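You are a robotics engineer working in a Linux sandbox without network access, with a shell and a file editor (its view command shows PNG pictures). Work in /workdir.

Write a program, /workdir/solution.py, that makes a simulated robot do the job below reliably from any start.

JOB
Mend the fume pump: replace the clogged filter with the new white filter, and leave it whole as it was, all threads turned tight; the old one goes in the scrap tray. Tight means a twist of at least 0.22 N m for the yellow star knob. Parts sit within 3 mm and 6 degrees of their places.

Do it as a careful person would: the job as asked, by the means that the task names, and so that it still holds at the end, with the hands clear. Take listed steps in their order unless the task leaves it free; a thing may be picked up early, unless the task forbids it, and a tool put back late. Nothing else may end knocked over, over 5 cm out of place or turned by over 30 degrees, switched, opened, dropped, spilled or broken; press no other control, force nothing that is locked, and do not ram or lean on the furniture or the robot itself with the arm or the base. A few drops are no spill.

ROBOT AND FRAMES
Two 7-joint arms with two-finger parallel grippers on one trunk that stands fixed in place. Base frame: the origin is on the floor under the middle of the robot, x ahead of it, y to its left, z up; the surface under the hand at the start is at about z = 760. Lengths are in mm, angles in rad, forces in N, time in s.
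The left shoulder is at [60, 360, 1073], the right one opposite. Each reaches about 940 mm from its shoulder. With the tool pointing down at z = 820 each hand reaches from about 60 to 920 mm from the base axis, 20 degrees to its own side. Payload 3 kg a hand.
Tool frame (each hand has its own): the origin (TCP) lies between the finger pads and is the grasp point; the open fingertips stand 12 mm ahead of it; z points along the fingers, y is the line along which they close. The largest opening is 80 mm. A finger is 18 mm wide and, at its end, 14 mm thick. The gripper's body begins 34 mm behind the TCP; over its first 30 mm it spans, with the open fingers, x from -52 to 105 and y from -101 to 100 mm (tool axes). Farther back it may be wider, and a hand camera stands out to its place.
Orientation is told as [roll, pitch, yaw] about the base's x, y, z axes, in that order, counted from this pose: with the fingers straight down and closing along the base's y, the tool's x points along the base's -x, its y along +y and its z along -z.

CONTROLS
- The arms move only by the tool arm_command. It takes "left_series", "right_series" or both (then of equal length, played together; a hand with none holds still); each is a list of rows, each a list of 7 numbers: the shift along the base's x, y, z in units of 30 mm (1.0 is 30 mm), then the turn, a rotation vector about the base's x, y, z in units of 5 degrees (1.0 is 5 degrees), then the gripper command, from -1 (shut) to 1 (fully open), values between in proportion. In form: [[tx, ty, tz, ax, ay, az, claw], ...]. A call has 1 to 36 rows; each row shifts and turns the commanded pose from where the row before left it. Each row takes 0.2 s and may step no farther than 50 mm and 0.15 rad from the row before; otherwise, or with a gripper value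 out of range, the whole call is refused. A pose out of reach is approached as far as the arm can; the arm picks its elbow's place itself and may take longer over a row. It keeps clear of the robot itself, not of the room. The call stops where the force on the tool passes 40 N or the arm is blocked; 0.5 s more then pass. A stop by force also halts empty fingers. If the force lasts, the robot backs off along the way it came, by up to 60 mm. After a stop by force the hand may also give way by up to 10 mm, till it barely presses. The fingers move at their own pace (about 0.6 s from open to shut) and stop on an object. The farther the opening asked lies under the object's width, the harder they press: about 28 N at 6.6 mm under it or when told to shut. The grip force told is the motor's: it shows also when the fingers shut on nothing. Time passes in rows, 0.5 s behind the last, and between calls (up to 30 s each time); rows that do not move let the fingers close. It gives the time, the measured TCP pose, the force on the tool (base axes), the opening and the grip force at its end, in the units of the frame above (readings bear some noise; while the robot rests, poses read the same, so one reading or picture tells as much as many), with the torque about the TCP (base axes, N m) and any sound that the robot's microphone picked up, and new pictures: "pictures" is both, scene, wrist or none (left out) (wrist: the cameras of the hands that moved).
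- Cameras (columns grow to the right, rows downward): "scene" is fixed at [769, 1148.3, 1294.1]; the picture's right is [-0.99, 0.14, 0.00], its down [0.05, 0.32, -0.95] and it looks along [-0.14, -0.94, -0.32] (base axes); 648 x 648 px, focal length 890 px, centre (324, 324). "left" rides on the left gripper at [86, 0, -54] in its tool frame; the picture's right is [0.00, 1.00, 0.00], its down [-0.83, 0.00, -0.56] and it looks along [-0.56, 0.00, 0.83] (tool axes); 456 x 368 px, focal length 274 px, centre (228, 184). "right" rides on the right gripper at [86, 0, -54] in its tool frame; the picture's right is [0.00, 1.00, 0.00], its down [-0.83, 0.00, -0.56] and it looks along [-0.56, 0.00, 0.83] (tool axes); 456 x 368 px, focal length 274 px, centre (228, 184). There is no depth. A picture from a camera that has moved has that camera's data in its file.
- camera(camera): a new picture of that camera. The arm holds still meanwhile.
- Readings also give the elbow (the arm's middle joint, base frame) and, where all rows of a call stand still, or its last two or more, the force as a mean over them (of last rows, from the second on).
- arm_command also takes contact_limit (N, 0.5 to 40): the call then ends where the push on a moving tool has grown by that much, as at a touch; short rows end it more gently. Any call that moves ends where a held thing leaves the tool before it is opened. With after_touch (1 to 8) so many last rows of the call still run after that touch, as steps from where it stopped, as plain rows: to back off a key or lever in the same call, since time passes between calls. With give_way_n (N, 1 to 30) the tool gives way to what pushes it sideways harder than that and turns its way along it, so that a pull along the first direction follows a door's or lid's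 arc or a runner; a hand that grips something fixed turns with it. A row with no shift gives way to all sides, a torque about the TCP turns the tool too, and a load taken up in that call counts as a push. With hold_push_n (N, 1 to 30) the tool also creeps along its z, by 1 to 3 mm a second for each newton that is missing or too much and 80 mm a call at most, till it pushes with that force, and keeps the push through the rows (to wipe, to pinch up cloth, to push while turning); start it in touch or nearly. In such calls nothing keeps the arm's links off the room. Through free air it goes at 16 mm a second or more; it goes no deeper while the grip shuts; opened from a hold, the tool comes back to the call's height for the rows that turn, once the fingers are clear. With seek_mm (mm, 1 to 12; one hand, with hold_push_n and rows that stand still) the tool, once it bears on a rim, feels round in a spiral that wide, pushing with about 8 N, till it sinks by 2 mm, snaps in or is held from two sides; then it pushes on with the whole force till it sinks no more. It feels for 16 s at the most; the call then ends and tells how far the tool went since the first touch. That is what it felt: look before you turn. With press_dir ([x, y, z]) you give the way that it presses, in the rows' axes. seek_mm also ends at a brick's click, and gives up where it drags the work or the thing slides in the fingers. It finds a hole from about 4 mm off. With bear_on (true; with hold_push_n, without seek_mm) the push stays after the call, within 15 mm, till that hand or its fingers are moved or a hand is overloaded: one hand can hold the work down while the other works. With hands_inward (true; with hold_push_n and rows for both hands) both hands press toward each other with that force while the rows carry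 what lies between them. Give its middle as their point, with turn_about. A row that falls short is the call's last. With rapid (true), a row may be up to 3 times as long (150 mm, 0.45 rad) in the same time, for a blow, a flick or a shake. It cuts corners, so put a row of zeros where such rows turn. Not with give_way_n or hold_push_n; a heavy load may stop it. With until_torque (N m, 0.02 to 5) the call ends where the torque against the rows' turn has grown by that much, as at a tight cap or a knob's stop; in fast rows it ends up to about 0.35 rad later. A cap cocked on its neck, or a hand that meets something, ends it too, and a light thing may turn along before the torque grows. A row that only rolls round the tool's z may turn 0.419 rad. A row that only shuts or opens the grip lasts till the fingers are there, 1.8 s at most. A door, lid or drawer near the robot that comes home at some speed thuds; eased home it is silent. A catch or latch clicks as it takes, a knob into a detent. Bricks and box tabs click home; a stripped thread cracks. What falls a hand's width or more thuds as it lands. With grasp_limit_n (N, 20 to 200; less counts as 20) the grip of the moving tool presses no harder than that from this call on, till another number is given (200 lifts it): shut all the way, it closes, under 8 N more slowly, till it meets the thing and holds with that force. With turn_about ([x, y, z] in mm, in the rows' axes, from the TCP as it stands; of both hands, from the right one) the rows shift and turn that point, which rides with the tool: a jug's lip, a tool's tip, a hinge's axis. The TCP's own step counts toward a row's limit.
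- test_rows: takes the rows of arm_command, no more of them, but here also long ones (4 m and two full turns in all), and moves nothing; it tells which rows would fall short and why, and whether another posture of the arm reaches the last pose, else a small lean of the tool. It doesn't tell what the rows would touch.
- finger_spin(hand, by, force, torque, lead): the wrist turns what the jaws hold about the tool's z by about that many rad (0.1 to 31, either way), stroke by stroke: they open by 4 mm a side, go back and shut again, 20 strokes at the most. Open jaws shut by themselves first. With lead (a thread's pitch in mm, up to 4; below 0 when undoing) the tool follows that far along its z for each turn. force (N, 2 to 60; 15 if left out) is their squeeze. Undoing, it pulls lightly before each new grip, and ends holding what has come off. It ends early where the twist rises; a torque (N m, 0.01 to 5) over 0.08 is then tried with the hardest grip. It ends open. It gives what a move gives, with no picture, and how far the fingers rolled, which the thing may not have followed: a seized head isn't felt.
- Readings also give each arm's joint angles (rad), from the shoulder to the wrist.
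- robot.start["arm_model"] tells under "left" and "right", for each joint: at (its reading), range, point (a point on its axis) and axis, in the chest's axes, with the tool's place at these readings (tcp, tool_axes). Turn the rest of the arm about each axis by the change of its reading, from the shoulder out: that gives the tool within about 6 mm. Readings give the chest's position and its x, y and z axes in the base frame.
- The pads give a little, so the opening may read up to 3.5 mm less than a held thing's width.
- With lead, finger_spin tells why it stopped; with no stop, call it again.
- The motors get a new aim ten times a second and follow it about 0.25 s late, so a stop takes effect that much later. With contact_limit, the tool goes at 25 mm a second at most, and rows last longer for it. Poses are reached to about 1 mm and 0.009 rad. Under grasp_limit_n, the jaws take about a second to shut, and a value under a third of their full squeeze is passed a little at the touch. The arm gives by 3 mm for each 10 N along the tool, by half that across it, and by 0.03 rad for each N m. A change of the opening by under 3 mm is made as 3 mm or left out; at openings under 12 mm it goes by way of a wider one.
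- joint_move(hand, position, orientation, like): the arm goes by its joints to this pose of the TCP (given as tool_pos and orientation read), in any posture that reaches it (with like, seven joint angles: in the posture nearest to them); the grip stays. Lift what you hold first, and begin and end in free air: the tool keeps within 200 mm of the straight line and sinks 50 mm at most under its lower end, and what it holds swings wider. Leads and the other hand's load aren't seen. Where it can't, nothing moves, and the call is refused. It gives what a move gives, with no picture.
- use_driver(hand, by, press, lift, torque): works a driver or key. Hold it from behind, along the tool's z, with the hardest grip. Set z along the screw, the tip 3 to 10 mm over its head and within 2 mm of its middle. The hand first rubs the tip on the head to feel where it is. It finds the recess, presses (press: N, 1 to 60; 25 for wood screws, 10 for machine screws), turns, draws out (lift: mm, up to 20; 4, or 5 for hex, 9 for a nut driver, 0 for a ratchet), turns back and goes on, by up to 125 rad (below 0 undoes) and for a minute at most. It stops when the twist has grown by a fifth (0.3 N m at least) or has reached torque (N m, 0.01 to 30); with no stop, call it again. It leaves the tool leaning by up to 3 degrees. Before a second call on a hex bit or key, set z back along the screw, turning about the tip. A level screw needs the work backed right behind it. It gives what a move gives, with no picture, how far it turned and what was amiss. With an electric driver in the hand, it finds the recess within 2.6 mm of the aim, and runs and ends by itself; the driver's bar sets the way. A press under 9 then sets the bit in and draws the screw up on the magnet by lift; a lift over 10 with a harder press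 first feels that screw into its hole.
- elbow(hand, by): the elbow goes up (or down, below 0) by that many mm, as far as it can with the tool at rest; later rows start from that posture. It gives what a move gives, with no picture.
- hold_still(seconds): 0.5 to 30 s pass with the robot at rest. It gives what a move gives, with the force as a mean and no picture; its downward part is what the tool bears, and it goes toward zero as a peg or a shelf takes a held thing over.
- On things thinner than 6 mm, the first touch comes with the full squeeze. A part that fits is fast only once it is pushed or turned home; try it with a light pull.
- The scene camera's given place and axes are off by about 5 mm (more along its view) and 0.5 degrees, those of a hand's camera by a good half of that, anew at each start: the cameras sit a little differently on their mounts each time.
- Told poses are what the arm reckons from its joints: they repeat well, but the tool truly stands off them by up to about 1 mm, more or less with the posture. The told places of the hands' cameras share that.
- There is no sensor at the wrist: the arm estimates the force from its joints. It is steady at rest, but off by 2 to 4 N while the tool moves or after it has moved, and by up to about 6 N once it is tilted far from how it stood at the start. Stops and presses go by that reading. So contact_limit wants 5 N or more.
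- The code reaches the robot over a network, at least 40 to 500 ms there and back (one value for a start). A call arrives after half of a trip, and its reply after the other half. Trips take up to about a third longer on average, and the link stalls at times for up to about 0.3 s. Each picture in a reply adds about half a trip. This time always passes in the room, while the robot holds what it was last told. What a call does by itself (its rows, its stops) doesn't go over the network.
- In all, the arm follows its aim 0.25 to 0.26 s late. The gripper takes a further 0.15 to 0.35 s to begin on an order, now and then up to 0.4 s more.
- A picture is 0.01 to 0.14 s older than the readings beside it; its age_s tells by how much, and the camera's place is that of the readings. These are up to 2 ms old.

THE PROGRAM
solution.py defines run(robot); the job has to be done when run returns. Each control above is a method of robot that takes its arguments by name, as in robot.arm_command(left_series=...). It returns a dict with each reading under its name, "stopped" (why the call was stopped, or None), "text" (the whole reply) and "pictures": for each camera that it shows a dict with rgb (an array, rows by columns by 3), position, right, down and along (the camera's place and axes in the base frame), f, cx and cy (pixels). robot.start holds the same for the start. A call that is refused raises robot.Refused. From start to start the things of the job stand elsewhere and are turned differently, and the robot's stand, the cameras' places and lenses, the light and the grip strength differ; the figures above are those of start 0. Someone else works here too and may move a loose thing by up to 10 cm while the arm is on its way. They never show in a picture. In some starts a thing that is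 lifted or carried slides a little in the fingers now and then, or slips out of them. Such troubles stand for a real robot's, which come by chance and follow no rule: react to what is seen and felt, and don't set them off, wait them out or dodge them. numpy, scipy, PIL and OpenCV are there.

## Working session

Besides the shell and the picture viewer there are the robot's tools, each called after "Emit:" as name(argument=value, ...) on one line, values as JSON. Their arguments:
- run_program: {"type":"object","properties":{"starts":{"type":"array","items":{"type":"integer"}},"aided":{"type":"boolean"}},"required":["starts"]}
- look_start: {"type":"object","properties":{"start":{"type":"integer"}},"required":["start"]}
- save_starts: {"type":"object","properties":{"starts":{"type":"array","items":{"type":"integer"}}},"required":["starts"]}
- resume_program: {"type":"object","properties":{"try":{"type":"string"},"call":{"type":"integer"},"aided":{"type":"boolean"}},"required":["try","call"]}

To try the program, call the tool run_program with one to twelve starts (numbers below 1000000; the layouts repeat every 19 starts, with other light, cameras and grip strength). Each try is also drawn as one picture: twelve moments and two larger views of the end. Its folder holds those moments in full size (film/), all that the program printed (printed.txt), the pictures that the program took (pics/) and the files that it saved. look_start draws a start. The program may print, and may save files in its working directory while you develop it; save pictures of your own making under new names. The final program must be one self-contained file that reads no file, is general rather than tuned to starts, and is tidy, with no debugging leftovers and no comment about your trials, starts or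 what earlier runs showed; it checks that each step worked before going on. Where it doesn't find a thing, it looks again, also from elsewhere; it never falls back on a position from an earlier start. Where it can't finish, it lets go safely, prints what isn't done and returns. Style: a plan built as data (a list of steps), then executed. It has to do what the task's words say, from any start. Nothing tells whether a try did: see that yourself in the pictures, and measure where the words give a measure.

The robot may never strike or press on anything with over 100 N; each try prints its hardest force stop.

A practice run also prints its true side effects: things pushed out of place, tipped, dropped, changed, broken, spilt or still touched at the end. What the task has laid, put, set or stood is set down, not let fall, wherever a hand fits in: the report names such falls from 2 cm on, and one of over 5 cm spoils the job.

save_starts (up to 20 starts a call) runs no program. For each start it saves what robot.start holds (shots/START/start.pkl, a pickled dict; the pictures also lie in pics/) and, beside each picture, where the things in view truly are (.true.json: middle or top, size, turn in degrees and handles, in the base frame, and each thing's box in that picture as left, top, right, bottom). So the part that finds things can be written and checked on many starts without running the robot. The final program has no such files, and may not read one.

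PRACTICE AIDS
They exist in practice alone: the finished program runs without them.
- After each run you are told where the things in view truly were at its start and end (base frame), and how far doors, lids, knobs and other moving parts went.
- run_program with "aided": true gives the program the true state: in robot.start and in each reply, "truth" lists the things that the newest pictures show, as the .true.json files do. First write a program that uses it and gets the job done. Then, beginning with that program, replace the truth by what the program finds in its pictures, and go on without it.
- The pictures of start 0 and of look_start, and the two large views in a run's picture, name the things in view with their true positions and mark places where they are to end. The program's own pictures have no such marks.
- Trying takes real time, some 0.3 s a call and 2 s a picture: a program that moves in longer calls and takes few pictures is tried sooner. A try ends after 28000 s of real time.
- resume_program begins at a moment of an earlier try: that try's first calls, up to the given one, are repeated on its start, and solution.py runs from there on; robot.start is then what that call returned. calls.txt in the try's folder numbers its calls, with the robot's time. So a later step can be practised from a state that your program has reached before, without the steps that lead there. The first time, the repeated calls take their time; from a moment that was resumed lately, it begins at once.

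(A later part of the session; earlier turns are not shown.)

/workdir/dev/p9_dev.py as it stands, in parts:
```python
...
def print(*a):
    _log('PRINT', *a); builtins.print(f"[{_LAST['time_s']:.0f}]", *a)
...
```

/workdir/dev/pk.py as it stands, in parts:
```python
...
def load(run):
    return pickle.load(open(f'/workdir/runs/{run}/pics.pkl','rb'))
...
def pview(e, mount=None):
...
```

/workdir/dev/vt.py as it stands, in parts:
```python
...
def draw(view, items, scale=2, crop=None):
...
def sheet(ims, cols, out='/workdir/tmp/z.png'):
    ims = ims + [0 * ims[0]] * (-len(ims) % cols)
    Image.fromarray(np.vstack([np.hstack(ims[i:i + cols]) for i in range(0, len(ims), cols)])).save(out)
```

```bash
cd /workdir/dev; cat p3_job.py
```

```text
# ---------------------------------------------------------------- the job

SEEN, FOUND = 0.45, 0.56     # ratings that count where a thing is expected, and anywhere else
HOVER = 45.0                 # height over a grip from which the last look is taken
SURVEY_HEIGHT = 1090.0
LOOKOUTS = grid((660, 480, 860), (-80, 250, -420), (BENCH,))
THREAD = 2200.0              # about as far as the knob turns from the start of its thread till it is home
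LAST_STRETCH = 500.0         # so far from home the knob is turned on in short steps
TIGHT = 0.38                 # twist to turn the knob to: well over what is asked, as the readings are noisy


class Gauge:
    """Judges the twist on the knob from the noisy readings at the ends of the strokes."""

    def __init__(self):
        self.readings = [0.0]
        self.stops = 0         # strokes in a row that the robot has stopped; their readings tell nothing

    def read(self, arm):
        self.stops = self.stops + 1 if arm.stopped else 0
        if not arm.stopped:
            self.readings.append(arm.read("ft_torque")[2])

    def mean(self, count):
        """The mean of the last readings, over that of the knob running free."""
        return np.sum(self.readings[-count:]) / count - np.clip(np.median(self.readings), 0, 0.15)

    @property
    def rising(self):
        return self.stops > 0 or max(self.mean(1), self.mean(2), self.mean(3)) > 0.13

    @property
    def tight(self):
        return self.mean(2) > TIGHT + 0.15 or self.mean(4) > TIGHT or self.mean(8) > TIGHT - 0.07


class Job:
    def __init__(self, robot):
        self.arms = [Arm(robot, "right"), Arm(robot, "left")]
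        self.at_work = set(self.arms)
        self.calibrated = set()
        self.where = {}        # the pose of each thing whose place is known and that is in no hand
        self.lost = {}         # the place where each missing part was last
        self.bench = None      # places on the bench and the free room round them
        self.unwound = 0.0     # how far the knob is turned back from home
        self.on_thread = True
        self.failures = 0      # of the present step

    # -- what is where

    def seat(self, part):
        """The pose of a part on the stud."""
        rise = PUMP.pitch * np.clip(self.unwound, 0, THREAD) / 360 if part is KNOB else 0
        return self.where[PUMP].shifted((part.seat + rise) * UP)

    def on_stud(self, place):
        return apart(place, self.where[PUMP].p) < 12 and place[2] > BENCH + PUMP.top

    def seated(self, part):
        return part in self.where and self.on_stud(self.where[part].p)

    def in_tray(self, part):
        return part in self.where and np.all(np.abs(self.where[TRAY].local(self.where[part].p)[:2]) < TRAY.inside)

    def holder(self, part):
        return next((arm for arm in self.arms if arm.held is part), None)

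    def parts(self, but=None):
        """The poses of all the parts whose place is known, in a hand or not."""
        poses = {thing: pose for thing, pose in self.where.items() if isinstance(thing, Part)}
        poses.update({arm.held: arm.load for arm in self.arms if arm.held})
        return {part: pose for part, pose in poses.items() if part is not but}

    def note(self, base, pose, trust=0.5):
        """Takes over a new sighting of the pump or the tray, together with the parts that it bears."""
        old = self.where[base]
        if apart(old.p, pose.p) < 2.5:
            pose = upright(old.p + trust * (pose.p - old.p), BENCH, pose.heading)
        borne = filter(self.seated if base is PUMP else self.in_tray, self.parts())
        self.where.update({part: pose @ old.inverse() @ self.where[part] for part in borne})
        self.where[base] = pose

    # -- getting about

    def safe_height(self, arm, part=None):
        """The height of the tool point at which the hand and its load pass over everything."""
        part = part or arm.held
        if part is None:
            return BENCH + KNOB.seat + KNOB.height + 30
        hang = arm.tool.p[2] - arm.load.place(part.solid)[:, 2].min() if part is arm.held else part.grip_height
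        return BENCH + PUMP.height + hang + 22

    def go_over(self, arm, goal):
        here, z = arm.stance, self.safe_height(arm)
        if apart(here.p, goal.p) < 12 and abs(here.yaw - goal.yaw) < 15:
            arm.move(goal)
        else:
            arm.move(*[stance.at_least(z) for stance in (here, goal) if stance.p[2] < z - 2], goal)

    def travel(self, arm, goal):
        """Brings a hand to a stance over the top of everything, with the other hand out of the way."""
        for other in self.at_work - {arm}:
            self.go_over(other, other.home)
        self.at_work = {arm}
        self.go_over(arm, goal)

    def nearest_arms(self, place):
        """The hands in order of preference for a place; one that holds a part stays in charge."""
        return sorted(self.arms, key=lambda arm: (arm.held is None, apart(arm.shoulder, place) - 50 * arm.sense))

    # -- looking

    def survey(self, place):
        arm = self.nearest_arms(place)[0]
        self.travel(arm, arm.watching(at_height(place, BENCH), SURVEY_HEIGHT))
        return arm.look()

    def search(self, thing, places, allowed, rests=None):
        """Looks for a thing from above each of the places in turn, till it is found."""
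        rests = rests or [upright((0, 0), BENCH, heading) for heading in headings(thing)]
        for place in places:
            pose, rating = seek_wide(self.survey(place).past(self.parts(but=thing)), thing, rests, allowed)
            if rating > (SEEN if thing is PUMP else FOUND):
                return pose
        raise Trouble(f"the {thing.name} is nowhere to be seen")

    def search_round(self, thing, place, rests=None):
        """Looks for a thing that has left its place: there first, then from other sides."""
        others = [pose.p for part, pose in self.parts(but=thing).items()
                  if isinstance(thing, Part) and part in self.where and not self.seated(part)]

        def allowed(places):
            return np.all([apart(places, place) < 170, *(apart(places, other) > 25 for other in others)], 0)

        return self.search(thing, place + grid((0, 60), (0, 130, -130), (0,)), allowed, rests)

    def locate(self, part):
        """Finds a part again if it has been moved or has fallen."""
        if part in self.lost:
            place = self.lost[part]
            levels = [BENCH] + [self.seat(part).p[2], BENCH + PUMP.top] * int(apart(place, self.where[PUMP].p) < 200)
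            rests = [upright((0, 0), z, heading) for z in levels for heading in headings(part)]
            self.where[part] = self.search_round(part, place, rests)
            del self.lost[part]

    def sight_base(self, view, base):
        """Tells whether a picture shows the pump or the tray about where it was, and notes its place."""
        pose, rating = seek_near(view.past(self.parts()), base, self.where[base])
        if rating > SEEN:
            self.note(base, pose)
        return rating > SEEN

    def find_base_again(self, base):
        self.note(base, self.search_round(base, self.where[base].p))

    def sight(self, arm, part):
        """Checks in a close look that a part is where it should be, and tells how far off it was."""
        view, before = arm.look(), self.where[part]
        pump_seen = self.seated(part) and self.sight_base(view, PUMP)
        pose, rating = seek_near(view, part, self.where[part])
        if rating > SEEN - 0.12 * pump_seen:
            centred = pump_seen and part.bore < 5 and apart(pose.p, self.where[PUMP].p) < 3
            self.where[part] = upright(self.where[PUMP].p, pose.p[2], pose.heading) if centred else pose
        else:
            if self.seated(part) and not pump_seen:
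                self.find_base_again(PUMP)
            if apart(self.where[part].p, before.p) < 8:
                self.lost[part] = self.where.pop(part).p
                self.locate(part)
        return apart(before.p, self.where[part].p)

    def sight_held(self, arm):
        """Checks how the part lies between the fingers.  Gives the picture."""
        view = arm.look()
        pose, rating = seek_held(view, arm.held, arm.load)
        if rating > SEEN:
            arm.in_hand = arm.tool.inverse() @ pose
        return view

    def approach(self, arm, base):
        """Carries the held part up to the pump or the tray, and checks where both are."""
        for _ in range(3):
            lean = arm.carrying(arm.load.p, 0).lean
            self.travel(arm, arm.watching(self.where[base].place(base.mark), self.safe_height(arm),
                                          lean=lean, slant=max(lean, 0) + base.slant))
            if self.sight_base(self.sight_held(arm), base):
                return
            self.find_base_again(base)
        raise Trouble(f"the {base.name} does not stay in its place")

    def calibrate_hand(self, arm):
        """Learns how the hand's camera sits on its mount, from views of the pump from several sides."""
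        label = self.where[PUMP].place((-5, 50, PUMP.top))
        sightings = []
        for swing, z in ((165, 985), (15, 1010), (-60, 975), (110, 1020), (-20, 1000)):
            yaw, lean = arm.bearing(label) + arm.sense * swing, 6 if swing < 90 else -15
            self.travel(arm, arm.watching(label, z, yaw, lean, slant=22 + lean))
            picture = arm.look()
            for thing in (PUMP, KNOB) if self.on_thread and self.seated(KNOB) else (PUMP,):
                view = picture.past(self.parts()) if thing is PUMP else picture
                pose, rating = seek_near(view, thing, self.where[thing], 18)
                if rating < SEEN:
                    break
                sightings.append((view, thing, pose))
            if sum(thing is PUMP for _, thing, _ in sightings) == 3:
                arm.mount, pose = calibrate(sightings)
                self.note(PUMP, pose, trust=1)
                self.calibrated.add(arm)
                return
        self.find_base_again(PUMP)
        raise Trouble("the pump is not clearly seen from all sides")

    # -- choosing how to stand

    def best_stance(self, arm, part, stances, place, yaw=None):
        """Of the stances for a part at a place, the one nearest to a yaw that is in reach and clear, or None."""
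        on_stud, z = self.on_stud(place), self.safe_height(arm, part)
        points = [pose.place(thing.solid) for thing, pose in self.where.items()
                  if thing is not part and not (on_stud and self.seated(thing))]
        points = np.concatenate(points if on_stud else points + [self.where[PUMP].place(PUMP.stud)])
        if yaw is None:
            yaw = arm.bearing(place) + arm.sense * (0, 0, 50, -40)[self.failures % 4]
        for stance in sorted(stances, key=lambda stance: abs(stance.yaw - yaw)):
            if arm.reaches(stance, stance.at_least(z)) and stance.clearance(points, part.grip_width + 26) > 7:
                return stance
        return None

    def grip_stance(self, arm, part, pose, lean, yaw=None):
        """A stance in which to take a part that stands at a pose, or None.  The knob is taken by its flats."""
        yaws = arm.yaws(pose.p)
        if part is KNOB:
            yaws = np.arange(yaws[0] + (pose.heading - yaws[0]) % 60, yaws[-1], 60)
        stances = [Stance(pose.p + part.grip_height * UP, angle, lean) for angle in yaws]
        return self.best_stance(arm, part, stances, pose.p, yaw)

    def put_stance(self, arm, place, yaw=None):
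        """A stance in which the held part stands at a place, or None."""
        return self.best_stance(arm, arm.held, [arm.carrying(place, angle) for angle in arm.yaws(place)], place, yaw)

    def stroke_range(self, arm, lean):
        """The lowest and highest yaw between which a hand can turn the knob, a whole number of lobes apart."""
        place = at_height(self.where[PUMP].p, BENCH + KNOB.seat + KNOB.grip_height)
        yaws = [yaw for yaw in arm.yaws(place) if arm.reaches(Stance(place, yaw, lean))] or [0]
        return yaws[0], yaws[0] + (yaws[-1] - yaws[0] + 1) // 60 * 60

    def choose_hand(self, part, goal):
        """The hand and lean that can take a part and bring it to a goal, if there is one."""
        for arm in self.nearest_arms((goal or self.where[part]).p):
            for lean in part.leans:
                stances = [self.grip_stance(arm, part, pose, lean) for pose in (self.where[part], goal) if pose]
                if all(stances) and (part is not KNOB or np.ptp(self.stroke_range(arm, lean)) > 100):
                    return arm, lean
        raise Trouble(f"no hand can take the {part.name} where it stands")

    def parking(self, arm):
        """A place on free bench for the held part."""
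        part, (places, room) = arm.held, self.bench
        cost = apart(places, self.where[PUMP].p) + 4 * np.maximum(95 - room, 0)
        free = room > 55
        for thing, pose in self.where.items():
            if not self.seated(thing):
                cost += 4 * np.maximum(70 + part.height + thing.height - apart(places, pose.p), 0)
                free &= apart(places, pose.p) > part.radius + thing.radius + 45
        for place in places[free][np.argsort(cost[free])][::5][:150]:
            if self.put_stance(arm, place):
                return place
        raise Trouble(f"there is no free place for the {part.name}")

    # -- taking and letting go

    def take(self, part, goal=None):
        """Closes a hand on a part, after a close look at it; gives that hand."""
        for _ in range(6):
            self.locate(part)
            arm, lean = self.choose_hand(part, goal)
            if arm not in self.calibrated:
                self.calibrate_hand(arm)
                continue
            stance = self.grip_stance(arm, part, self.where[part], lean)
            arm.opening = min(part.grip_width + 26, 80)
            self.travel(arm, stance.raised(HOVER))
            stance = self.sight(arm, part) < 8 and self.grip_stance(arm, part, self.where[part], lean, stance.yaw)
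            if stance:
                self.travel(arm, stance.raised(HOVER - 15))
                if not arm.feel(stance.p[2], force=8):
                    raise Trouble(f"the hand met something on its way down to the {part.name}")
                self.grip(arm, part)
                return arm
        raise Trouble(f"the {part.name} does not stay in its place")

    def grip(self, arm, part):
        arm.jaws(0)
        if abs(arm.read("finger_gap") - part.grip_width) > 5:
            raise Trouble(f"the fingers did not get hold of the {part.name}")
        arm.held, arm.in_hand = part, arm.tool.inverse() @ self.where.pop(part)
        arm.in_hand.p[1] -= arm.in_hand.place(part.grip_height * UP)[1]

    def release(self, arm, place):
        """Opens the hand on a part that stands at a place."""
        part, heading = arm.held, arm.load.heading
        arm.held, self.where[part] = None, upright(place, place[2], heading)
        arm.jaws(part.grip_width + 16)

    def leave(self, arm, z):
        """Lets go of a part that rests at height z, lifts the hand off it and checks where it stands."""
        part = arm.held
        self.release(arm, at_height(arm.load.p, z))
        arm.move(arm.stance.raised(HOVER))
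        self.sight(arm, part)

    def hold(self, part, goal=None):
        """Gives the hand that holds a part clear of the stud, taking the part up first if need be."""
        arm = self.holder(part) or self.take(part, goal)
        rise = BENCH + PUMP.height + 8 - arm.load.p[2]
        if self.on_stud(arm.load.p) and rise > 3 and not arm.feel(arm.tool.p[2] + rise, force=10, step=5):
            raise Trouble(f"the {part.name} does not come off the stud")
        return arm

    def line_up(self, arm, place, rise, yaw=None):
        """Holds the part upright so far over a place, however it lies in the fingers.  Gives the picture taken."""
        def go(rise, yaw):
            stance = self.put_stance(arm, place, yaw)
            if stance is None:
                raise Trouble(f"the {arm.held.name} cannot be brought to its place as it is held")
            self.travel(arm, stance.raised(rise))

        go(rise + 12, yaw)
        view = self.sight_held(arm)
        go(rise, arm.stance.yaw)
        return view

    def lower(self, arm, z, slack=0.0):
        """Lowers the held part till it rests, and tells whether its foot is then down at height z."""
        return arm.feel(arm.tool.p[2] + z + slack - arm.load.p[2], below=slack + 8) and bool(arm.stopped)

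    def set_down(self, arm, z):
        if not self.lower(arm, z, slack=8):
            raise Trouble(f"the {arm.held.name} does not come to rest where it should")
        self.leave(arm, z)

    def put_on_stud(self, arm, yaw=None):
        """Lowers the held part over the stud until it rests on its seat."""
        self.approach(arm, PUMP)
        seat = self.seat(arm.held).p
        self.line_up(arm, seat, BENCH + PUMP.height + 10 - seat[2], yaw)
        for _ in range(3):
            if self.lower(arm, seat[2]):
                return
            if not arm.stopped:
                break
            self.sight_held(arm)
            if arm.load.p[2] > seat[2] + 2.5:
                arm.send([arm.aim] * 2, hold_push_n=8, seek_mm=4, press_dir=[0, 0, -1])
            if abs(arm.load.p[2] - seat[2]) < 2.5:
                return
        raise Trouble(f"the {arm.held.name} does not go down the stud to its seat")

    def fetch(self, part):
        """Gives the hand that holds a part for the stud; after a failure it takes a fresh grip."""
        if self.failures and self.holder(part):
            self.set_aside(part)
        return self.hold(part, self.seat(part))

    # -- turning the knob

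    def knob_lean(self, arm):
        return next(lean for lean in KNOB.leans if np.ptp(self.stroke_range(arm, lean)) > 100 or lean == KNOB.leans[-1])

    def stroke(self, arm, by, **options):
        """Turns the held knob on its thread, giving way to the stud.  A long stroke also shows where that is."""
        before = arm.tool.p
        turned = arm.twist(by, give_way_n=2, **options)
        self.unwound += turned
        if abs(turned) > 100:
            self.note(PUMP, upright((before + arm.tool.p) / 2, BENCH, self.where[PUMP].heading))

    def regrip(self, arm, yaw):
        """Lets go of the knob on the stud, turns the hand by whole lobes towards a yaw and takes the knob again."""
        here, seat = arm.stance.yaw, self.seat(KNOB).p
        self.release(arm, seat)
        arm.twist(np.copysign((abs(yaw - here) + 5) // 60 * 60, yaw - here),
                  Stance(seat + KNOB.grip_height * UP, here, self.knob_lean(arm)))
        self.grip(arm, KNOB)

    def lifts_off(self, arm):
        """Pulls lightly at the knob; it stays in the raised hand if it is off its thread."""
        start = arm.stance
        self.on_thread = not arm.feel(start.p[2] + 14, force=6, step=1.5)
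        if self.on_thread:
            arm.move(start)
        else:
            self.unwound = THREAD
        return not self.on_thread

    def start_thread(self, arm):
        """Sets the held knob on the stud and turns it under a light push until its thread has caught."""
        low, high = self.stroke_range(arm, self.knob_lean(arm))
        self.put_on_stud(arm, high)
        self.stroke(arm, max(low - arm.stance.yaw, -150), rate=6, hold_push_n=4, until_torque=0.35)
        if self.lifts_off(arm):
            raise Trouble(f"the {KNOB.name} has not caught the thread")

    # -- the steps of the plan

    def find(self, thing):
        """Finds one of the things that stand about at the start."""
        if thing is PUMP:
            self.where = {PUMP: self.search(PUMP, LOOKOUTS, lambda places: places[:, 0] > 0)}
            self.where.update({part: self.seat(part) for part in (OLD, DISC, COVER, KNOB)})
            self.calibrate_hand(self.arms[0])
            return
        pump = self.where[PUMP].p
        sides = [pump + (0, -230, 0), pump + (0, 230, 0)][::1 if thing is NEW else -1]
        self.where[thing] = self.search(thing, [*sides, *LOOKOUTS],
                                        lambda places: (apart(places, pump) > 70) & (apart(places, pump) < 450))

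    def map_bench(self, _):
        self.bench = free_bench(self.survey(self.where[PUMP].p + (0, -400, 0)))

    def unscrew(self, knob):
        self.locate(knob)
        if not self.holder(knob) and not self.seated(knob):
            self.on_thread, self.unwound = False, THREAD
            return
        arm = self.holder(knob) or self.take(knob)
        low, high = self.stroke_range(arm, self.knob_lean(arm))
        for _ in range(int(2 * THREAD / max(high - low, 60))):
            self.stroke(arm, high - arm.stance.yaw)
            if self.unwound > THREAD - 200 and self.lifts_off(arm):
                return
            self.regrip(arm, low)
        raise Trouble(f"the {knob.name} does not come off its thread")

    def set_aside(self, part):
        self.locate(part)
        if self.holder(part) or self.seated(part):
            arm = self.hold(part)
            self.line_up(arm, self.parking(arm), 35)
            self.set_down(arm, BENCH)

    def discard(self, part):
        self.locate(part)
        if not self.in_tray(part):
            arm = self.hold(part, self.where[TRAY].shifted(TRAY.floor * UP))
            self.approach(arm, TRAY)
            view = self.line_up(arm, self.where[TRAY].p + TRAY.floor * UP, 40)
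            if not self.sight_base(view, TRAY) or apart(arm.load.p, self.where[TRAY].p) > 8:
                raise Trouble(f"the {TRAY.name} is not under the {part.name}")
            self.set_down(arm, BENCH + TRAY.floor)
        if not self.in_tray(part):
            raise Trouble(f"the {part.name} is not in the {TRAY.name}")

    def install(self, part):
        arm = self.fetch(part)
        self.put_on_stud(arm)
        self.leave(arm, self.seat(part).p[2])
        if np.linalg.norm(self.where[part].p - self.seat(part).p) > 3:
            raise Trouble(f"the {part.name} does not sit in its place")

    def screw_on(self, knob):
        if not self.on_thread:
            self.start_thread(self.fetch(knob))
        arm = self.holder(knob) or self.take(knob)
        low, high = self.stroke_range(arm, self.knob_lean(arm))
        gauge = Gauge()
        while not gauge.tight:
            if self.unwound < -THREAD / 2 or gauge.stops > 12:
                raise Trouble(f"the {knob.name} does not come tight")
            if arm.stance.yaw < low + 5:
                self.regrip(arm, high)
            step = 4 if gauge.rising else max(20, self.unwound - LAST_STRETCH)
            self.stroke(arm, -min(step, arm.stance.yaw - low), until_torque=0.35)
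            gauge.read(arm)
        if self.unwound > LAST_STRETCH:
            self.unscrew(knob)
            raise Trouble(f"the {knob.name} went tight before it was home")
        self.leave(arm, self.seat(knob).p[2])

    def let_go(self, _):
        """Puts down whatever is in a hand."""
        for arm in self.arms:
            if arm.held is KNOB and self.on_thread:
                self.release(arm, self.seat(KNOB).p)
            elif arm.held and self.failures < 2:
                self.set_aside(arm.held)
            elif arm.held:
                arm.feel(BENCH)
                self.release(arm, arm.load.p)

    def withdraw(self, _):
        for arm in self.at_work:
            self.go_over(arm, arm.home)

    # -- carrying out a plan

    def recover(self):
        """Gets the empty hands clear, ready for another try."""
        for arm in self.at_work:
            if arm.has_lost_hold():
                self.lost[arm.held], arm.held = arm.tool.p, None
            if not arm.held:
                arm.jaws(80)
                arm.move(arm.stance.at_least(self.safe_height(arm)))

    def carry_out(self, plan):
        """Takes the steps in their order, each up to five times.  Gives those that are left undone."""
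        for number, step in enumerate(plan):
            for self.failures in range(5):
                try:
                    if self.failures:
                        self.recover()
                    step.action(self, step.thing)
                    break
                except Trouble as trouble:
                    print(f"Trouble with the step '{step.aim}': {trouble}.")
            else:
                return plan[number:]
        return []


Step = namedtuple("Step", "aim action thing")

PLAN = [
    Step("find the pump", Job.find, PUMP),
    Step("find the scrap tray", Job.find, TRAY),
    Step("find the new filter", Job.find, NEW),
    Step("find free room on the bench", Job.map_bench, None),
    Step("unscrew the knob", Job.unscrew, KNOB),
    Step("set the knob aside", Job.set_aside, KNOB),
    Step("set the cover aside", Job.set_aside, COVER),
    Step("set the clamp disc aside", Job.set_aside, DISC),
    Step("put the clogged filter in the scrap tray", Job.discard, OLD),
    Step("fit the new filter", Job.install, NEW),
    Step("put the clamp disc back", Job.install, DISC),
    Step("put the cover back", Job.install, COVER),
    Step("screw the knob on tight", Job.screw_on, KNOB),
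]
RETREAT = [
    Step("put down what is held", Job.let_go, None),
    Step("take the hands away", Job.withdraw, None),
]


def run(robot):
    job = Job(robot)
    undone = job.carry_out(PLAN) + job.carry_out(RETREAT)
    print("Not done: " + "; ".join(step.aim for step in undone) + "." if undone else "The pump is mended.")
```

```bash
cd /workdir/dev; cat p9_dev.py; cat build.sh; cat lg.sh; cat pk.py; cat vt.py; cat mock.py; ls /workdir /workdir/tries 2>/dev/null | head -80
```

```text
# ================================================================ development logging
import pickle, traceback, builtins, zlib, io, time as _time
_LOG, _PICS, _TRUTH, _LAST = [], [], {}, {}
np.set_printoptions(suppress=True, precision=1, linewidth=200)
def _log(*a): _LOG.append(f"[{_LAST.get('time_s', 0):.1f} #{_LAST.get('n', 0)}] " + " ".join(str(x) for x in a))
def _take(r):
    _LAST['time_s'] = r['time_s']; _LAST['n'] = _LAST.get('n', -1) + 1
    t = r.get('truth')
    if t:
        if isinstance(t, dict): t = t.get('things', t)
        for x in t:
            if 'centre' in x: _TRUTH[x['name']] = dict(x, n=_LAST['n'])
def _true(thing):
    t = _TRUTH.get(getattr(thing, 'name', ''))
    if not t: return ''
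    return f"TRUE{'' if t['n'] == _LAST['n'] else '(old)'} {t['centre']} yaw {t['yaw']} tilt {t['tilt']}"
class _Robot:
    def __init__(s, r): s.r = r; s.start = r.start; s.Refused = r.Refused; _take(r.start)
    def __getattr__(s, name):
        f = getattr(s.r, name)
        def call(**kw):
            h = kw.get('camera') or ('left' if 'left_series' in kw else 'right')
            goal = [a.aim.p for a in _LAST['job'].arms if a.side == h][0] + 30 * np.sum(kw[h + '_series'], 0)[:3]
            r = f(**kw); _take(r)
            if kw.get('pictures') == 'wrist':
                p = dict(r['pictures'][h]); p['rgb'] = cv2.imencode('.png', np.asarray(p['rgb']))[1].tobytes()
                _PICS.append(dict(n=_LAST['n'], side=h, picture=p, truth=dict(_TRUTH), mount=[a.mount for a in _LAST['job'].arms if a.side == h][0],
                                  where={k.name: (v.R, v.p.copy()) for k, v in {**_LAST['job'].where, **_LAST['job'].parts()}.items()},
                                  **{k: r[h + '_' + k] for k in ('tool_pos', 'orientation', 'finger_gap')}))
                _log('  pic', len(_PICS) - 1, h, r[h + '_tool_pos'], 'gap', r[h + '_finger_gap'])
            else:
                opts = {k: v for k, v in kw.items() if k not in ('left_series', 'right_series', 'pictures')}
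                extra = r['text'].split('chest axes')[1].split(']]')[1].strip()[:200] if 'chest axes' in r['text'] else ''
                _log('  ', h[0], len(kw.get(h + '_series', [])), opts or '', r[h + '_tool_pos'], np.degrees(r[h + '_orientation']), 'F', r[h + '_force'], 'T', r[h + '_ft_torque'][2], 'gap', r[h + '_finger_gap'], '' if opts else f"e{r[h + '_tool_pos'] - goal}", (r['stopped'] or '')[:90], extra)
            return r
        return call
def _wrap_seek(name):
    f = globals()[name]
    def g(view, thing, *a, **k):
        t = _time.process_time(); pose, r = f(view, thing, *a, **k)
        c = None if pose is None else pose.place(thing.height / 2 * UP)
        _log(name, thing.name, c, '' if pose is None else f"head {pose.heading:.0f} tilt {pose.tilt:.1f}", f"r={r:.2f} ({_time.process_time() - t:.1f}s)", _true(thing))
        return pose, r
    globals()[name] = g
for _n in ('seek_near', 'seek_wide', 'seek_held'): _wrap_seek(_n)
_calibrate = calibrate
def calibrate(s):
    m, p = _calibrate(s); _log('CAL', np.round(m, 2).tolist(), p.p, round(p.heading, 1), [t.name[0] for _, t, _ in s], _true(DISC)); return m, p
def _step(step):
    def action(job, thing):
        _LAST['job'] = job; _log('STEP', step.aim); return step.action(job, thing)
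    return step._replace(action=action)
PLAN = [_step(s) for s in PLAN]
def print(*a):
    _log('PRINT', *a); builtins.print(f"[{_LAST['time_s']:.0f}]", *a)
_run = run
def run(robot):
    try: _run(_Robot(robot))
    except BaseException:
        _LOG.append(traceback.format_exc()); builtins.print(traceback.format_exc()[-600:])
    finally:
        open('log.txt', 'w').write('\n'.join(_LOG) + '\n'); pickle.dump(_PICS, open('pics.pkl', 'wb'))
#!/bin/sh
cd /workdir/dev
cat p1_vision.py p2_motion.py p3_job.py > clean.py
if [ "$1" = clean ]; then cp clean.py ../solution.py; else cat clean.py p9_dev.py $1 > ../solution.py; fi
python3 -c "import ast;ast.parse(open('/workdir/solution.py').read())" && wc -l ../solution.py
#!/bin/sh
# usage: lg.sh run from to
awk -v a=$2 -v b=$3 '{t=substr($1,2)+0; if (t>=a && t<=b) print}' /workdir/runs/$1/log.txt | sed "s/{'contact_limit': \([0-9.]*\)}/cl\1/; s/the force on the tool changed by as much as was asked.*/TOUCH/; s/stopped in row \([0-9]*\) ([a-z]* hand): /row\1 /; s/the torque grew by the amount asked.*/TORQUE/; s/yellow star //; s/  */ /g; s/, /,/g" | cut -c1-${4:-170}
import pickle
from vt import *
def load(run):
    return pickle.load(open(f'/workdir/runs/{run}/pics.pkl','rb'))
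THINGS = {t.name: t for t in (PUMP, TRAY, KNOB, COVER, DISC, OLD, NEW)}
def pview(e, mount=None):
    p = dict(e['picture']); p['rgb'] = cv2.imdecode(np.frombuffer(p['rgb'], np.uint8), 1)
    tool = Pose(Rotation.from_euler('xyz', e['orientation']).as_matrix() @ R0, np.array(e['tool_pos'], float))
    v = View(p, tool, e['finger_gap'], e['mount'] if mount is None else mount); v.rgb = p['rgb']
    v.where = {THINGS[k]: Pose(*x) for k, x in e['where'].items()}
    v.parts = {k: x for k, x in v.where.items() if isinstance(k, Part)}
    v.truth = e['truth']
    return v
import sys, time; sys.path.insert(0, '/workdir/dev')
import p1_vision as V
from p1_vision import *
from util import entries
from PIL import Image
np.set_printoptions(suppress=True,precision=2,linewidth=200)
R0 = np.diag([-1.0, 1.0, -1.0])
def mkview(c, r, mount=np.zeros(6)):
    tool = Pose(Rotation.from_euler('xyz', r[c + '_orientation']).as_matrix() @ R0, np.array(r[c + '_tool_pos'], float))
    v = View(r['pictures'][c], tool, r[c + '_finger_gap'], mount); v.rgb = np.asarray(r['pictures'][c]['rgb']); return v
def draw(view, items, scale=2, crop=None):
    im = cv2.resize(view.rgb.astype(np.uint8), None, fx=scale, fy=scale, interpolation=cv2.INTER_CUBIC if scale>=1 else cv2.INTER_AREA)
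    for part, pose in items:
        if pose is None: continue
        _, uv, n, sign = view.outline(part, pose)
        ok = pick(view.clear, uv) > 0
        for p, s, o in zip(uv, sign, ok):
            if np.abs(p).max()<2000: cv2.circle(im, tuple(((p * scale - 0.5) * 16).astype(int)), 16, (0, 0, 255) if not o else (0, 255, 0) if s else (255, 0, 255), -1, cv2.LINE_AA, 4)
    if crop is not None:
        c, h = crop; im = cv2.getRectSubPix(im, (2 * h, 2 * h), tuple(map(float, c * scale)))
    return im
def sheet(ims, cols, out='/workdir/tmp/z.png'):
    ims = ims + [0 * ims[0]] * (-len(ims) % cols)
    Image.fromarray(np.vstack([np.hstack(ims[i:i + cols]) for i in range(0, len(ims), cols)])).save(out)
import sys, importlib, numpy as np, traceback
sys.path.insert(0,'/workdir/dev')
import clean as S
from clean import *
from util import truth
np.set_printoptions(suppress=True,precision=1,linewidth=200)
class Mock:
    class Refused(Exception): pass
    def __init__(s,stud,filt,verbose=False):
        s.v=verbose; s.t=0; s.calls=0; s.pics=0
        s.T={'left':upright((472,231),1133)@Pose(POINTING_DOWN,np.zeros(3)),'right':upright((656,-232),1105)@Pose(POINTING_DOWN,np.zeros(3))}
        s.yaw={'left':0.,'right':0.}; s.gap={'left':80.,'right':80.}; s.held={'left':None,'right':None}
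        s.W={PUMP:upright(stud,BENCH),TRAY:upright(np.add(stud,(30,245)),BENCH),NEW:upright(filt,BENCH)}
        for p in (OLD,DISC,COVER,KNOB): s.W[p]=upright(stud,BENCH+p.seat,17)
        s.thread=2200.; s.start=s.reply(None,'right'); s.notes=[]
    def reply(s,stopped,h):
        r={'stopped':stopped,'time_s':s.t,'text':'','pictures':{}}
        for k,T in s.T.items():
            sense=1 if k=='right' else -1; az=np.degrees(np.arctan2(T.p[1]+360*sense,T.p[0]-60))
            r.update({k+'_tool_pos':list(T.p),k+'_orientation':list(Rotation.from_matrix(T.R@POINTING_DOWN).as_euler('xyz')),k+'_finger_gap':s.gap[k],k+'_grip_force':0,k+'_force':[0,0,0],
              k+'_ft_torque':[0,0,max(0,s.thread-2200)*0.01+np.random.randn()*0.1+0.05],k+'_joint angles':[0]*6+[np.radians(12-sense*(s.yaw[k]-az))]})
        return r
    def camera(s,camera):
        T=s.T[camera]; s.pics+=1; s.t+=0.5; r=s.reply(None,camera)
        r['pictures'][camera]=dict(rgb=np.full((368,456,3),128,np.uint8),f=274,cx=228,cy=184,position=T.place(CAMERA),right=T.R@[0,1,0],down=T.R@[-.829,0,-.559],along=T.R@[-.559,0,.829]); return r
    def arm_command(s,pictures,left_series=None,right_series=None,contact_limit=None,until_torque=None,**kw):
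        h='left' if left_series else 'right'; rows=np.array(left_series or right_series); assert 1<=len(rows)<=36; s.calls+=1; s.t+=0.8; stopped=None; th0=s.thread
        for row in rows:
            w=np.radians(row[3:6]*5); d=row[:3]*30; T=s.T[h]; a=np.linalg.norm(w)
            assert np.linalg.norm(d)<=50 and -1<=row[6]<=1 and (a<=0.15 or (a<=0.419 and abs(w@T.R[:,2])/a>0.9999)),(row,a)
            s.t+=0.2 if not contact_limit else max(0.2,np.linalg.norm(d)/25)
            g=(row[6]+1)*40
            if s.held[h] and g>s.held[h][0].grip_width:
                p=s.held[h][0]; s.held[h]=None; s.t+=0.8
                if s.v: print('release',p.name,s.W[p].p,round(s.yaw[h]))
            if not s.held[h]:
                for p in (KNOB,COVER,DISC,OLD,NEW):
                    if g<p.grip_width and np.linalg.norm(s.W[p].place(p.grip_height*UP)-T.p)<3:
                        s.held[h]=(p,T.inverse()@s.W[p]); s.t+=0.8
                        if s.v: print('grip',h,p.name,T.p,round(s.yaw[h]),round(180-T.tilt))
                        if not (p is KNOB and s.W[p].p[2]>800): s.notes.append(f"{p.name.split()[-1][:2]}{h[0]}({T.p[0]-s.W[PUMP].p[0]:.0f},{T.p[1]-s.W[PUMP].p[1]:.0f})y{s.yaw[h]:.0f}l{180-T.tilt:.0f}")
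            s.gap[h]=s.held[h][0].grip_width if s.held[h] else g
            N=Pose(Rotation.from_rotvec(w).as_matrix()@T.R,T.p+d); dy=np.degrees(w[2])
            if s.held[h]:
                p,ih=s.held[h]; P=N@ih; on=apart(P.p,s.W[PUMP].p)<3
                floor=BENCH+(p.seat if on else 2*(apart(P.p,s.W[TRAY].p)<30))
                if p is KNOB and on:
                    floor=BENCH+141+6.1-s.thread/360
                    if P.p[2]<floor+1.2: s.thread=max(0,s.thread-dy)
                    if s.thread>0 and P.p[2]>floor+2.5: assert contact_limit; stopped='touch'; break
                    if until_torque and s.thread>max(2200,th0)+45: dy+=s.thread-2245; s.thread=2245; N=Pose(turn(UP,dy)@T.R,N.p); stopped='torque'
                    if kw.get('give_way_n') or kw.get('hold_push_n'): N=N.shifted((BENCH+141+6.1-s.thread/360-P.p[2])*UP); P=N@ih; floor=-1
                if P.p[2]<floor-0.01 and (contact_limit or p is not KNOB or not on): assert contact_limit,(p.name,P.p); N=N.shifted((floor-P.p[2])*UP); stopped='touch'
                s.W[p]=N@ih
            s.T[h]=N; s.yaw[h]+=dy
            sh=np.array([60,360*(1 if h=='left' else -1),1073]); wr=N.p-207*N.R[:,2]
            if np.hypot(apart(wr,sh)-88,wr[2]-1073)>719: print('OUT OF REACH',h,N.p,s.yaw[h])
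            if stopped: break
        return s.camera(h) if pictures=='wrist' else s.reply(stopped,h)
def patch(m):
    def vis(view,thing): return pick(view.clear,view.project(m.W[thing].place(thing.core[0][1]))).mean()>0.3
    def near(view,thing,pose,radius=10): return (copy.deepcopy(m.W[thing]),0.8) if vis(view,thing) and apart(pose.p,m.W[thing].p)<radius else (None,0)
    def wide(view,thing,rests,allowed): return (copy.deepcopy(m.W[thing]),0.8) if vis(view,thing) and allowed(m.W[thing].p[None])[0] else (None,0)
    def bench(view):
        pl=grid(np.arange(300,1000,5),np.arange(-800,100,5),(BENCH,)); r=pl-m.W[PUMP].p
        return pl,np.minimum.reduce([r[:,0]+150,110-r[:,0],r[:,1]+700,-55-r[:,1],apart(pl,m.W[NEW].p)-40])
    S.seek_near,S.seek_wide,S.seek_held,S.free_bench=near,wide,lambda v,p,e:(copy.deepcopy(m.W[p]),0.8),bench
    S.calibrate=lambda s:(np.zeros(6),s[0][2])
if __name__=='__main__':
    for i in map(int,sys.argv[1:]):
        T=truth(i); m=Mock(T['yellow star knob']['centre'][:2],T['white filter']['centre'][:2],len(sys.argv)==2); patch(m)
        try: S.run(m)
        except Exception: traceback.print_exc()
        print(i,m.W[PUMP].p[:2],f't={m.t:.0f} calls={m.calls} pics={m.pics} tq={(m.thread-2200)*.01:.2f}',' '.join(m.notes[3:]))
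/workdir:
dev
pics
runs
shots
solution.py
start0
tmp
```

```bash
cd /workdir/runs; ls; for d in 014*; do if grep -q "slipped" $d/log.txt; then echo == $d; grep -n -B4 "PRINT.*slipped" $d/log.txt | cut -c1-230; grep -A8 "PRINT.*slipped" $d/log.txt | grep seek_ | cut -c1-200; fi; done
```

```text
002_start3
003_start3
004_start3
005_start1
005_start10
005_start12
005_start14
005_start5
005_start9
006_start3
007_start19
007_start22
007_start28
007_start29
007_start33
007_start43
008_start19
008_start22
009_start0
009_start1
009_start3
009_start8
010_start0
010_start1
010_start3
010_start8
011_start1
011_start12
011_start19
011_start3
012_start0
012_start101
012_start102
012_start103
012_start105
012_start106
012_start107
012_start19
012_start22
012_start9
013_start1
014_start108
014_start109
014_start110
014_start111
014_start112
014_start113
014_start115
014_start116
014_start117
014_start118
014_start123
014_start124
== 014_start109
165-[272.2 #121]    r 1  [633.0, -142.3, 836.8] [  0.  -30.1  30.9] F [0.5, 0.4, 0.4] T -0.04 gap 77.2 e[ 0.  -0.3 -0.2]  
166-[274.4 #122]    r 8 {'contact_limit': 8} [633.1, -141.4, 806.8] [  0.  -30.2  31. ] F [0.3, 2.7, 0.8] T -0.01 gap 77.2   
167-[276.1 #123]    r 1  [633.1, -141.4, 806.7] [  0.  -30.2  31. ] F [0.6, 2.7, 0.6] T 0.0 gap 50.5 e[ 0.1  0.4 -0.2]  
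168-[277.8 #124]    r 9  [632.1, -142.2, 922.4] [  0.  -30.   30.9] F [0.0, 0.8, -0.3] T -0.07 gap 0.0 e[ 34.7 -74.8 -57.3] stopped in row 4 (right hand): the held thing left the tool; the commanded pose is now the stopped in row 
169:[277.8 #124] PRINT Trouble with the step 'fit the new filter': the white filter has slipped out of the fingers.
[282.5 #128] seek_wide white filter [ 636.5 -153.7  781.6] head 7 tilt 0.0 r=0.89 (0.3s) TRUE [637.0, -154.0, 782.0] yaw 165.0 tilt 0
== 014_start110
165-[274.5 #121]    r 1  [693.2, -210.8, 837.2] [  0.3 -30.   13.5] F [0.6, 0.6, 0.4] T -0.04 gap 76.6 e[-0.8 -1.   0.2]  
166-[276.7 #122]    r 8 {'contact_limit': 8} [693.3, -210.4, 805.9] [  0.3 -30.   13.5] F [-0.3, 0.9, 0.8] T -0.08 gap 76.6   
167-[278.4 #123]    r 1  [693.3, -210.3, 805.9] [ -0.1 -29.9  13.3] F [1.1, 1.2, 1.1] T -0.08 gap 50.4 e[-0.1  0.1 -0.5]  
168-[279.8 #124]    r 10  [693.0, -209.9, 929.8] [ -0.1 -30.1  13.2] F [0.0, 0.9, 0.0] T -0.19 gap 15.2 e[  47.5 -100.   -49.1] stopped in row 4 (right hand): the held thing left the tool; the commanded pose is now the stopped in 
169:[279.8 #124] PRINT Trouble with the step 'fit the new filter': the white filter has slipped out of the fingers.
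[284.6 #128] seek_wide white filter [ 692.1 -205.   781.6] head -9 tilt 0.0 r=0.86 (0.4s) TRUE [694.0, -205.0, 782.0] yaw 45.0 tilt 0
== 014_start113
115-[198.7 #87]    r 1  [734.9, 19.9, 886.4] [ 0.   0.3 29.7] F [0.6, 0.5, 0.9] T 0.3 gap 18.5 e[ 0.  -0.  -0.1]  
116-[201.4 #88]    r 10 {'contact_limit': 10} [734.6, 20.5, 935.5] [ 0.   0.3 29.7] F [0.1, 0.7, -0.5] T -0.07 gap 18.5   
117-[203.3 #89]    r 14  [763.0, -133.0, 949.4] [ 0.1  0.1 17.7] F [1.5, 1.4, 0.3] T 0.02 gap 0.0 e[-15.3  81.8 126. ] stopped in row 7 (right hand): the held thing left the tool; the commanded pose is now the heard: thud
118-stopped in row 7 (right hand): the held thing left the tool; the commanded pose is now the measured one
119:[203.3 #89] PRINT Trouble with the step 'set the clamp disc aside': the clamp disc has slipped out of the fingers.
[208.1 #93] seek_wide clamp disc [ 795.3 -151.9  766.9] head -0 tilt 0.0 r=0.49 (1.0s) TRUE [790.0, -153.0, 767.0] yaw -28.0 tilt 180
== 014_start115
165-[258.7 #121]    r 1  [564.6, -105.8, 837.2] [  0.  -30.1  26.7] F [1.6, 0.4, 1.6] T 0.27 gap 76.8 e[-0.3  0.4  0.2]  
166-[260.9 #122]    r 8 {'contact_limit': 8} [565.0, -106.1, 806.9] [ -0.1 -30.1  26.7] F [1.3, 0.7, 0.0] T 0.06 gap 76.8   
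167-[262.7 #123]    r 1  [564.9, -106.0, 806.7] [ -0.1 -30.1  26.8] F [1.3, 0.7, 0.0] T 0.06 gap 50.7 e[ 0.   0.  -0.2]  
168-[264.2 #124]    r 9  [564.8, -106.4, 948.4] [  0.1 -29.9  26.5] F [2.4, -0.2, -2.3] T 0.18 gap 0.0 e[ 12.6 -79.6 -31.3] stopped in row 5 (right hand): the held thing left the tool; the commanded pose is now the stopped in row 
169:[264.2 #124] PRINT Trouble with the step 'fit the new filter': the white filter has slipped out of the fingers.
[268.6 #128] seek_wide white filter [551.  -92.5 781.7] head 2 tilt 0.0 r=0.87 (0.4s) TRUE [551.0, -91.0, 782.0] yaw 27.0 tilt 0
== 014_start123
133-[297.9 #110]    r 1  [785.5, 19.1, 931.0] [  0.  -15.   27.5] F [-0.8, -0.9, 0.9] T 0.03 gap 53.2 e[-0.1  0.2 -0. ]  
134-[300.3 #111]    r 8 {'contact_limit': 8} [785.4, 19.5, 902.4] [  0.  -15.   27.5] F [-0.8, -0.6, 5.4] T 0.1 gap 53.2   
135-[301.8 #112]    r 1  [786.3, 18.7, 902.6] [  0.  -15.1  27.5] F [0.2, 0.7, 5.6] T 0.22 gap 27.3 e[ 0.8 -0.6  0.9]  
136-[305.8 #113]    r 20 {'contact_limit': 10} [785.4, 18.7, 988.5] [  0.1 -15.1  27.5] F [-1.2, -2.2, 0.1] T -0.01 gap 0.0  stopped in row 18 (right hand): the held thing left the tool; the commanded pose is now th stopped in row
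137:[305.8 #113] PRINT Trouble with the step 'set the cover aside': the clear cover has slipped out of the fingers.
[311.0 #117] seek_wide clear cover [799.7  33.7 860.2] head 0 tilt 0.0 r=0.61 (0.2s) TRUE [785.0, 19.0, 887.0] yaw -88.0 tilt 10
```

```bash
python3 -c "import mujoco" ; python3 -c "import pybullet"; pip list 2>/dev/null | head -40
```

```text
Traceback (most recent call last):
  File "<string>", line 1, in <module>
    import pybullet
ModuleNotFoundError: No module named 'pybullet'
```

```bash
python3 -c "import mujoco; print(mujoco.__version__)"; cd /workdir/runs; ls 014_start113 014_start113/film; python3 - <<'E'
import sys; sys.path.insert(0,'/workdir/dev')
from pk import *
a=load('014_start113'); b=load('014_start123')
print(len(a),len(b),[e['n'] for e in a],[e['n'] for e in b])
ims=[]
for P,n in ((a,93),(b,117)):
    i=[k for k,e in enumerate(P) if e['n']==n][0]
    for e in P[i:i+2]: ims.append(draw(pview(e),[],scale=1.5))
sheet(ims,2)
E
```

```text
3.10.0
014_start113:
calls.txt
film
film.png
log.txt
pics
pics.pkl
printed.txt
solution.py

014_start113/film:
00_0s.png
01_26s.png
02_44s.png
03_61s.png
04_80s.png
05_99s.png
06_128s.png
07_159s.png
08_193s.png
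09_227s.png
10_269s.png
11_300s.png
38 12 [3, 5, 7, 9, 12, 15, 17, 19, 64, 69, 71, 77, 82, 84, 93, 95, 97, 99, 101, 103, 107, 109, 111, 113, 115, 117, 121, 123, 125, 127, 129, 131, 135, 137, 139, 141, 143, 145] [3, 5, 7, 9, 12, 15, 17, 19, 102, 107, 109, 117]
```

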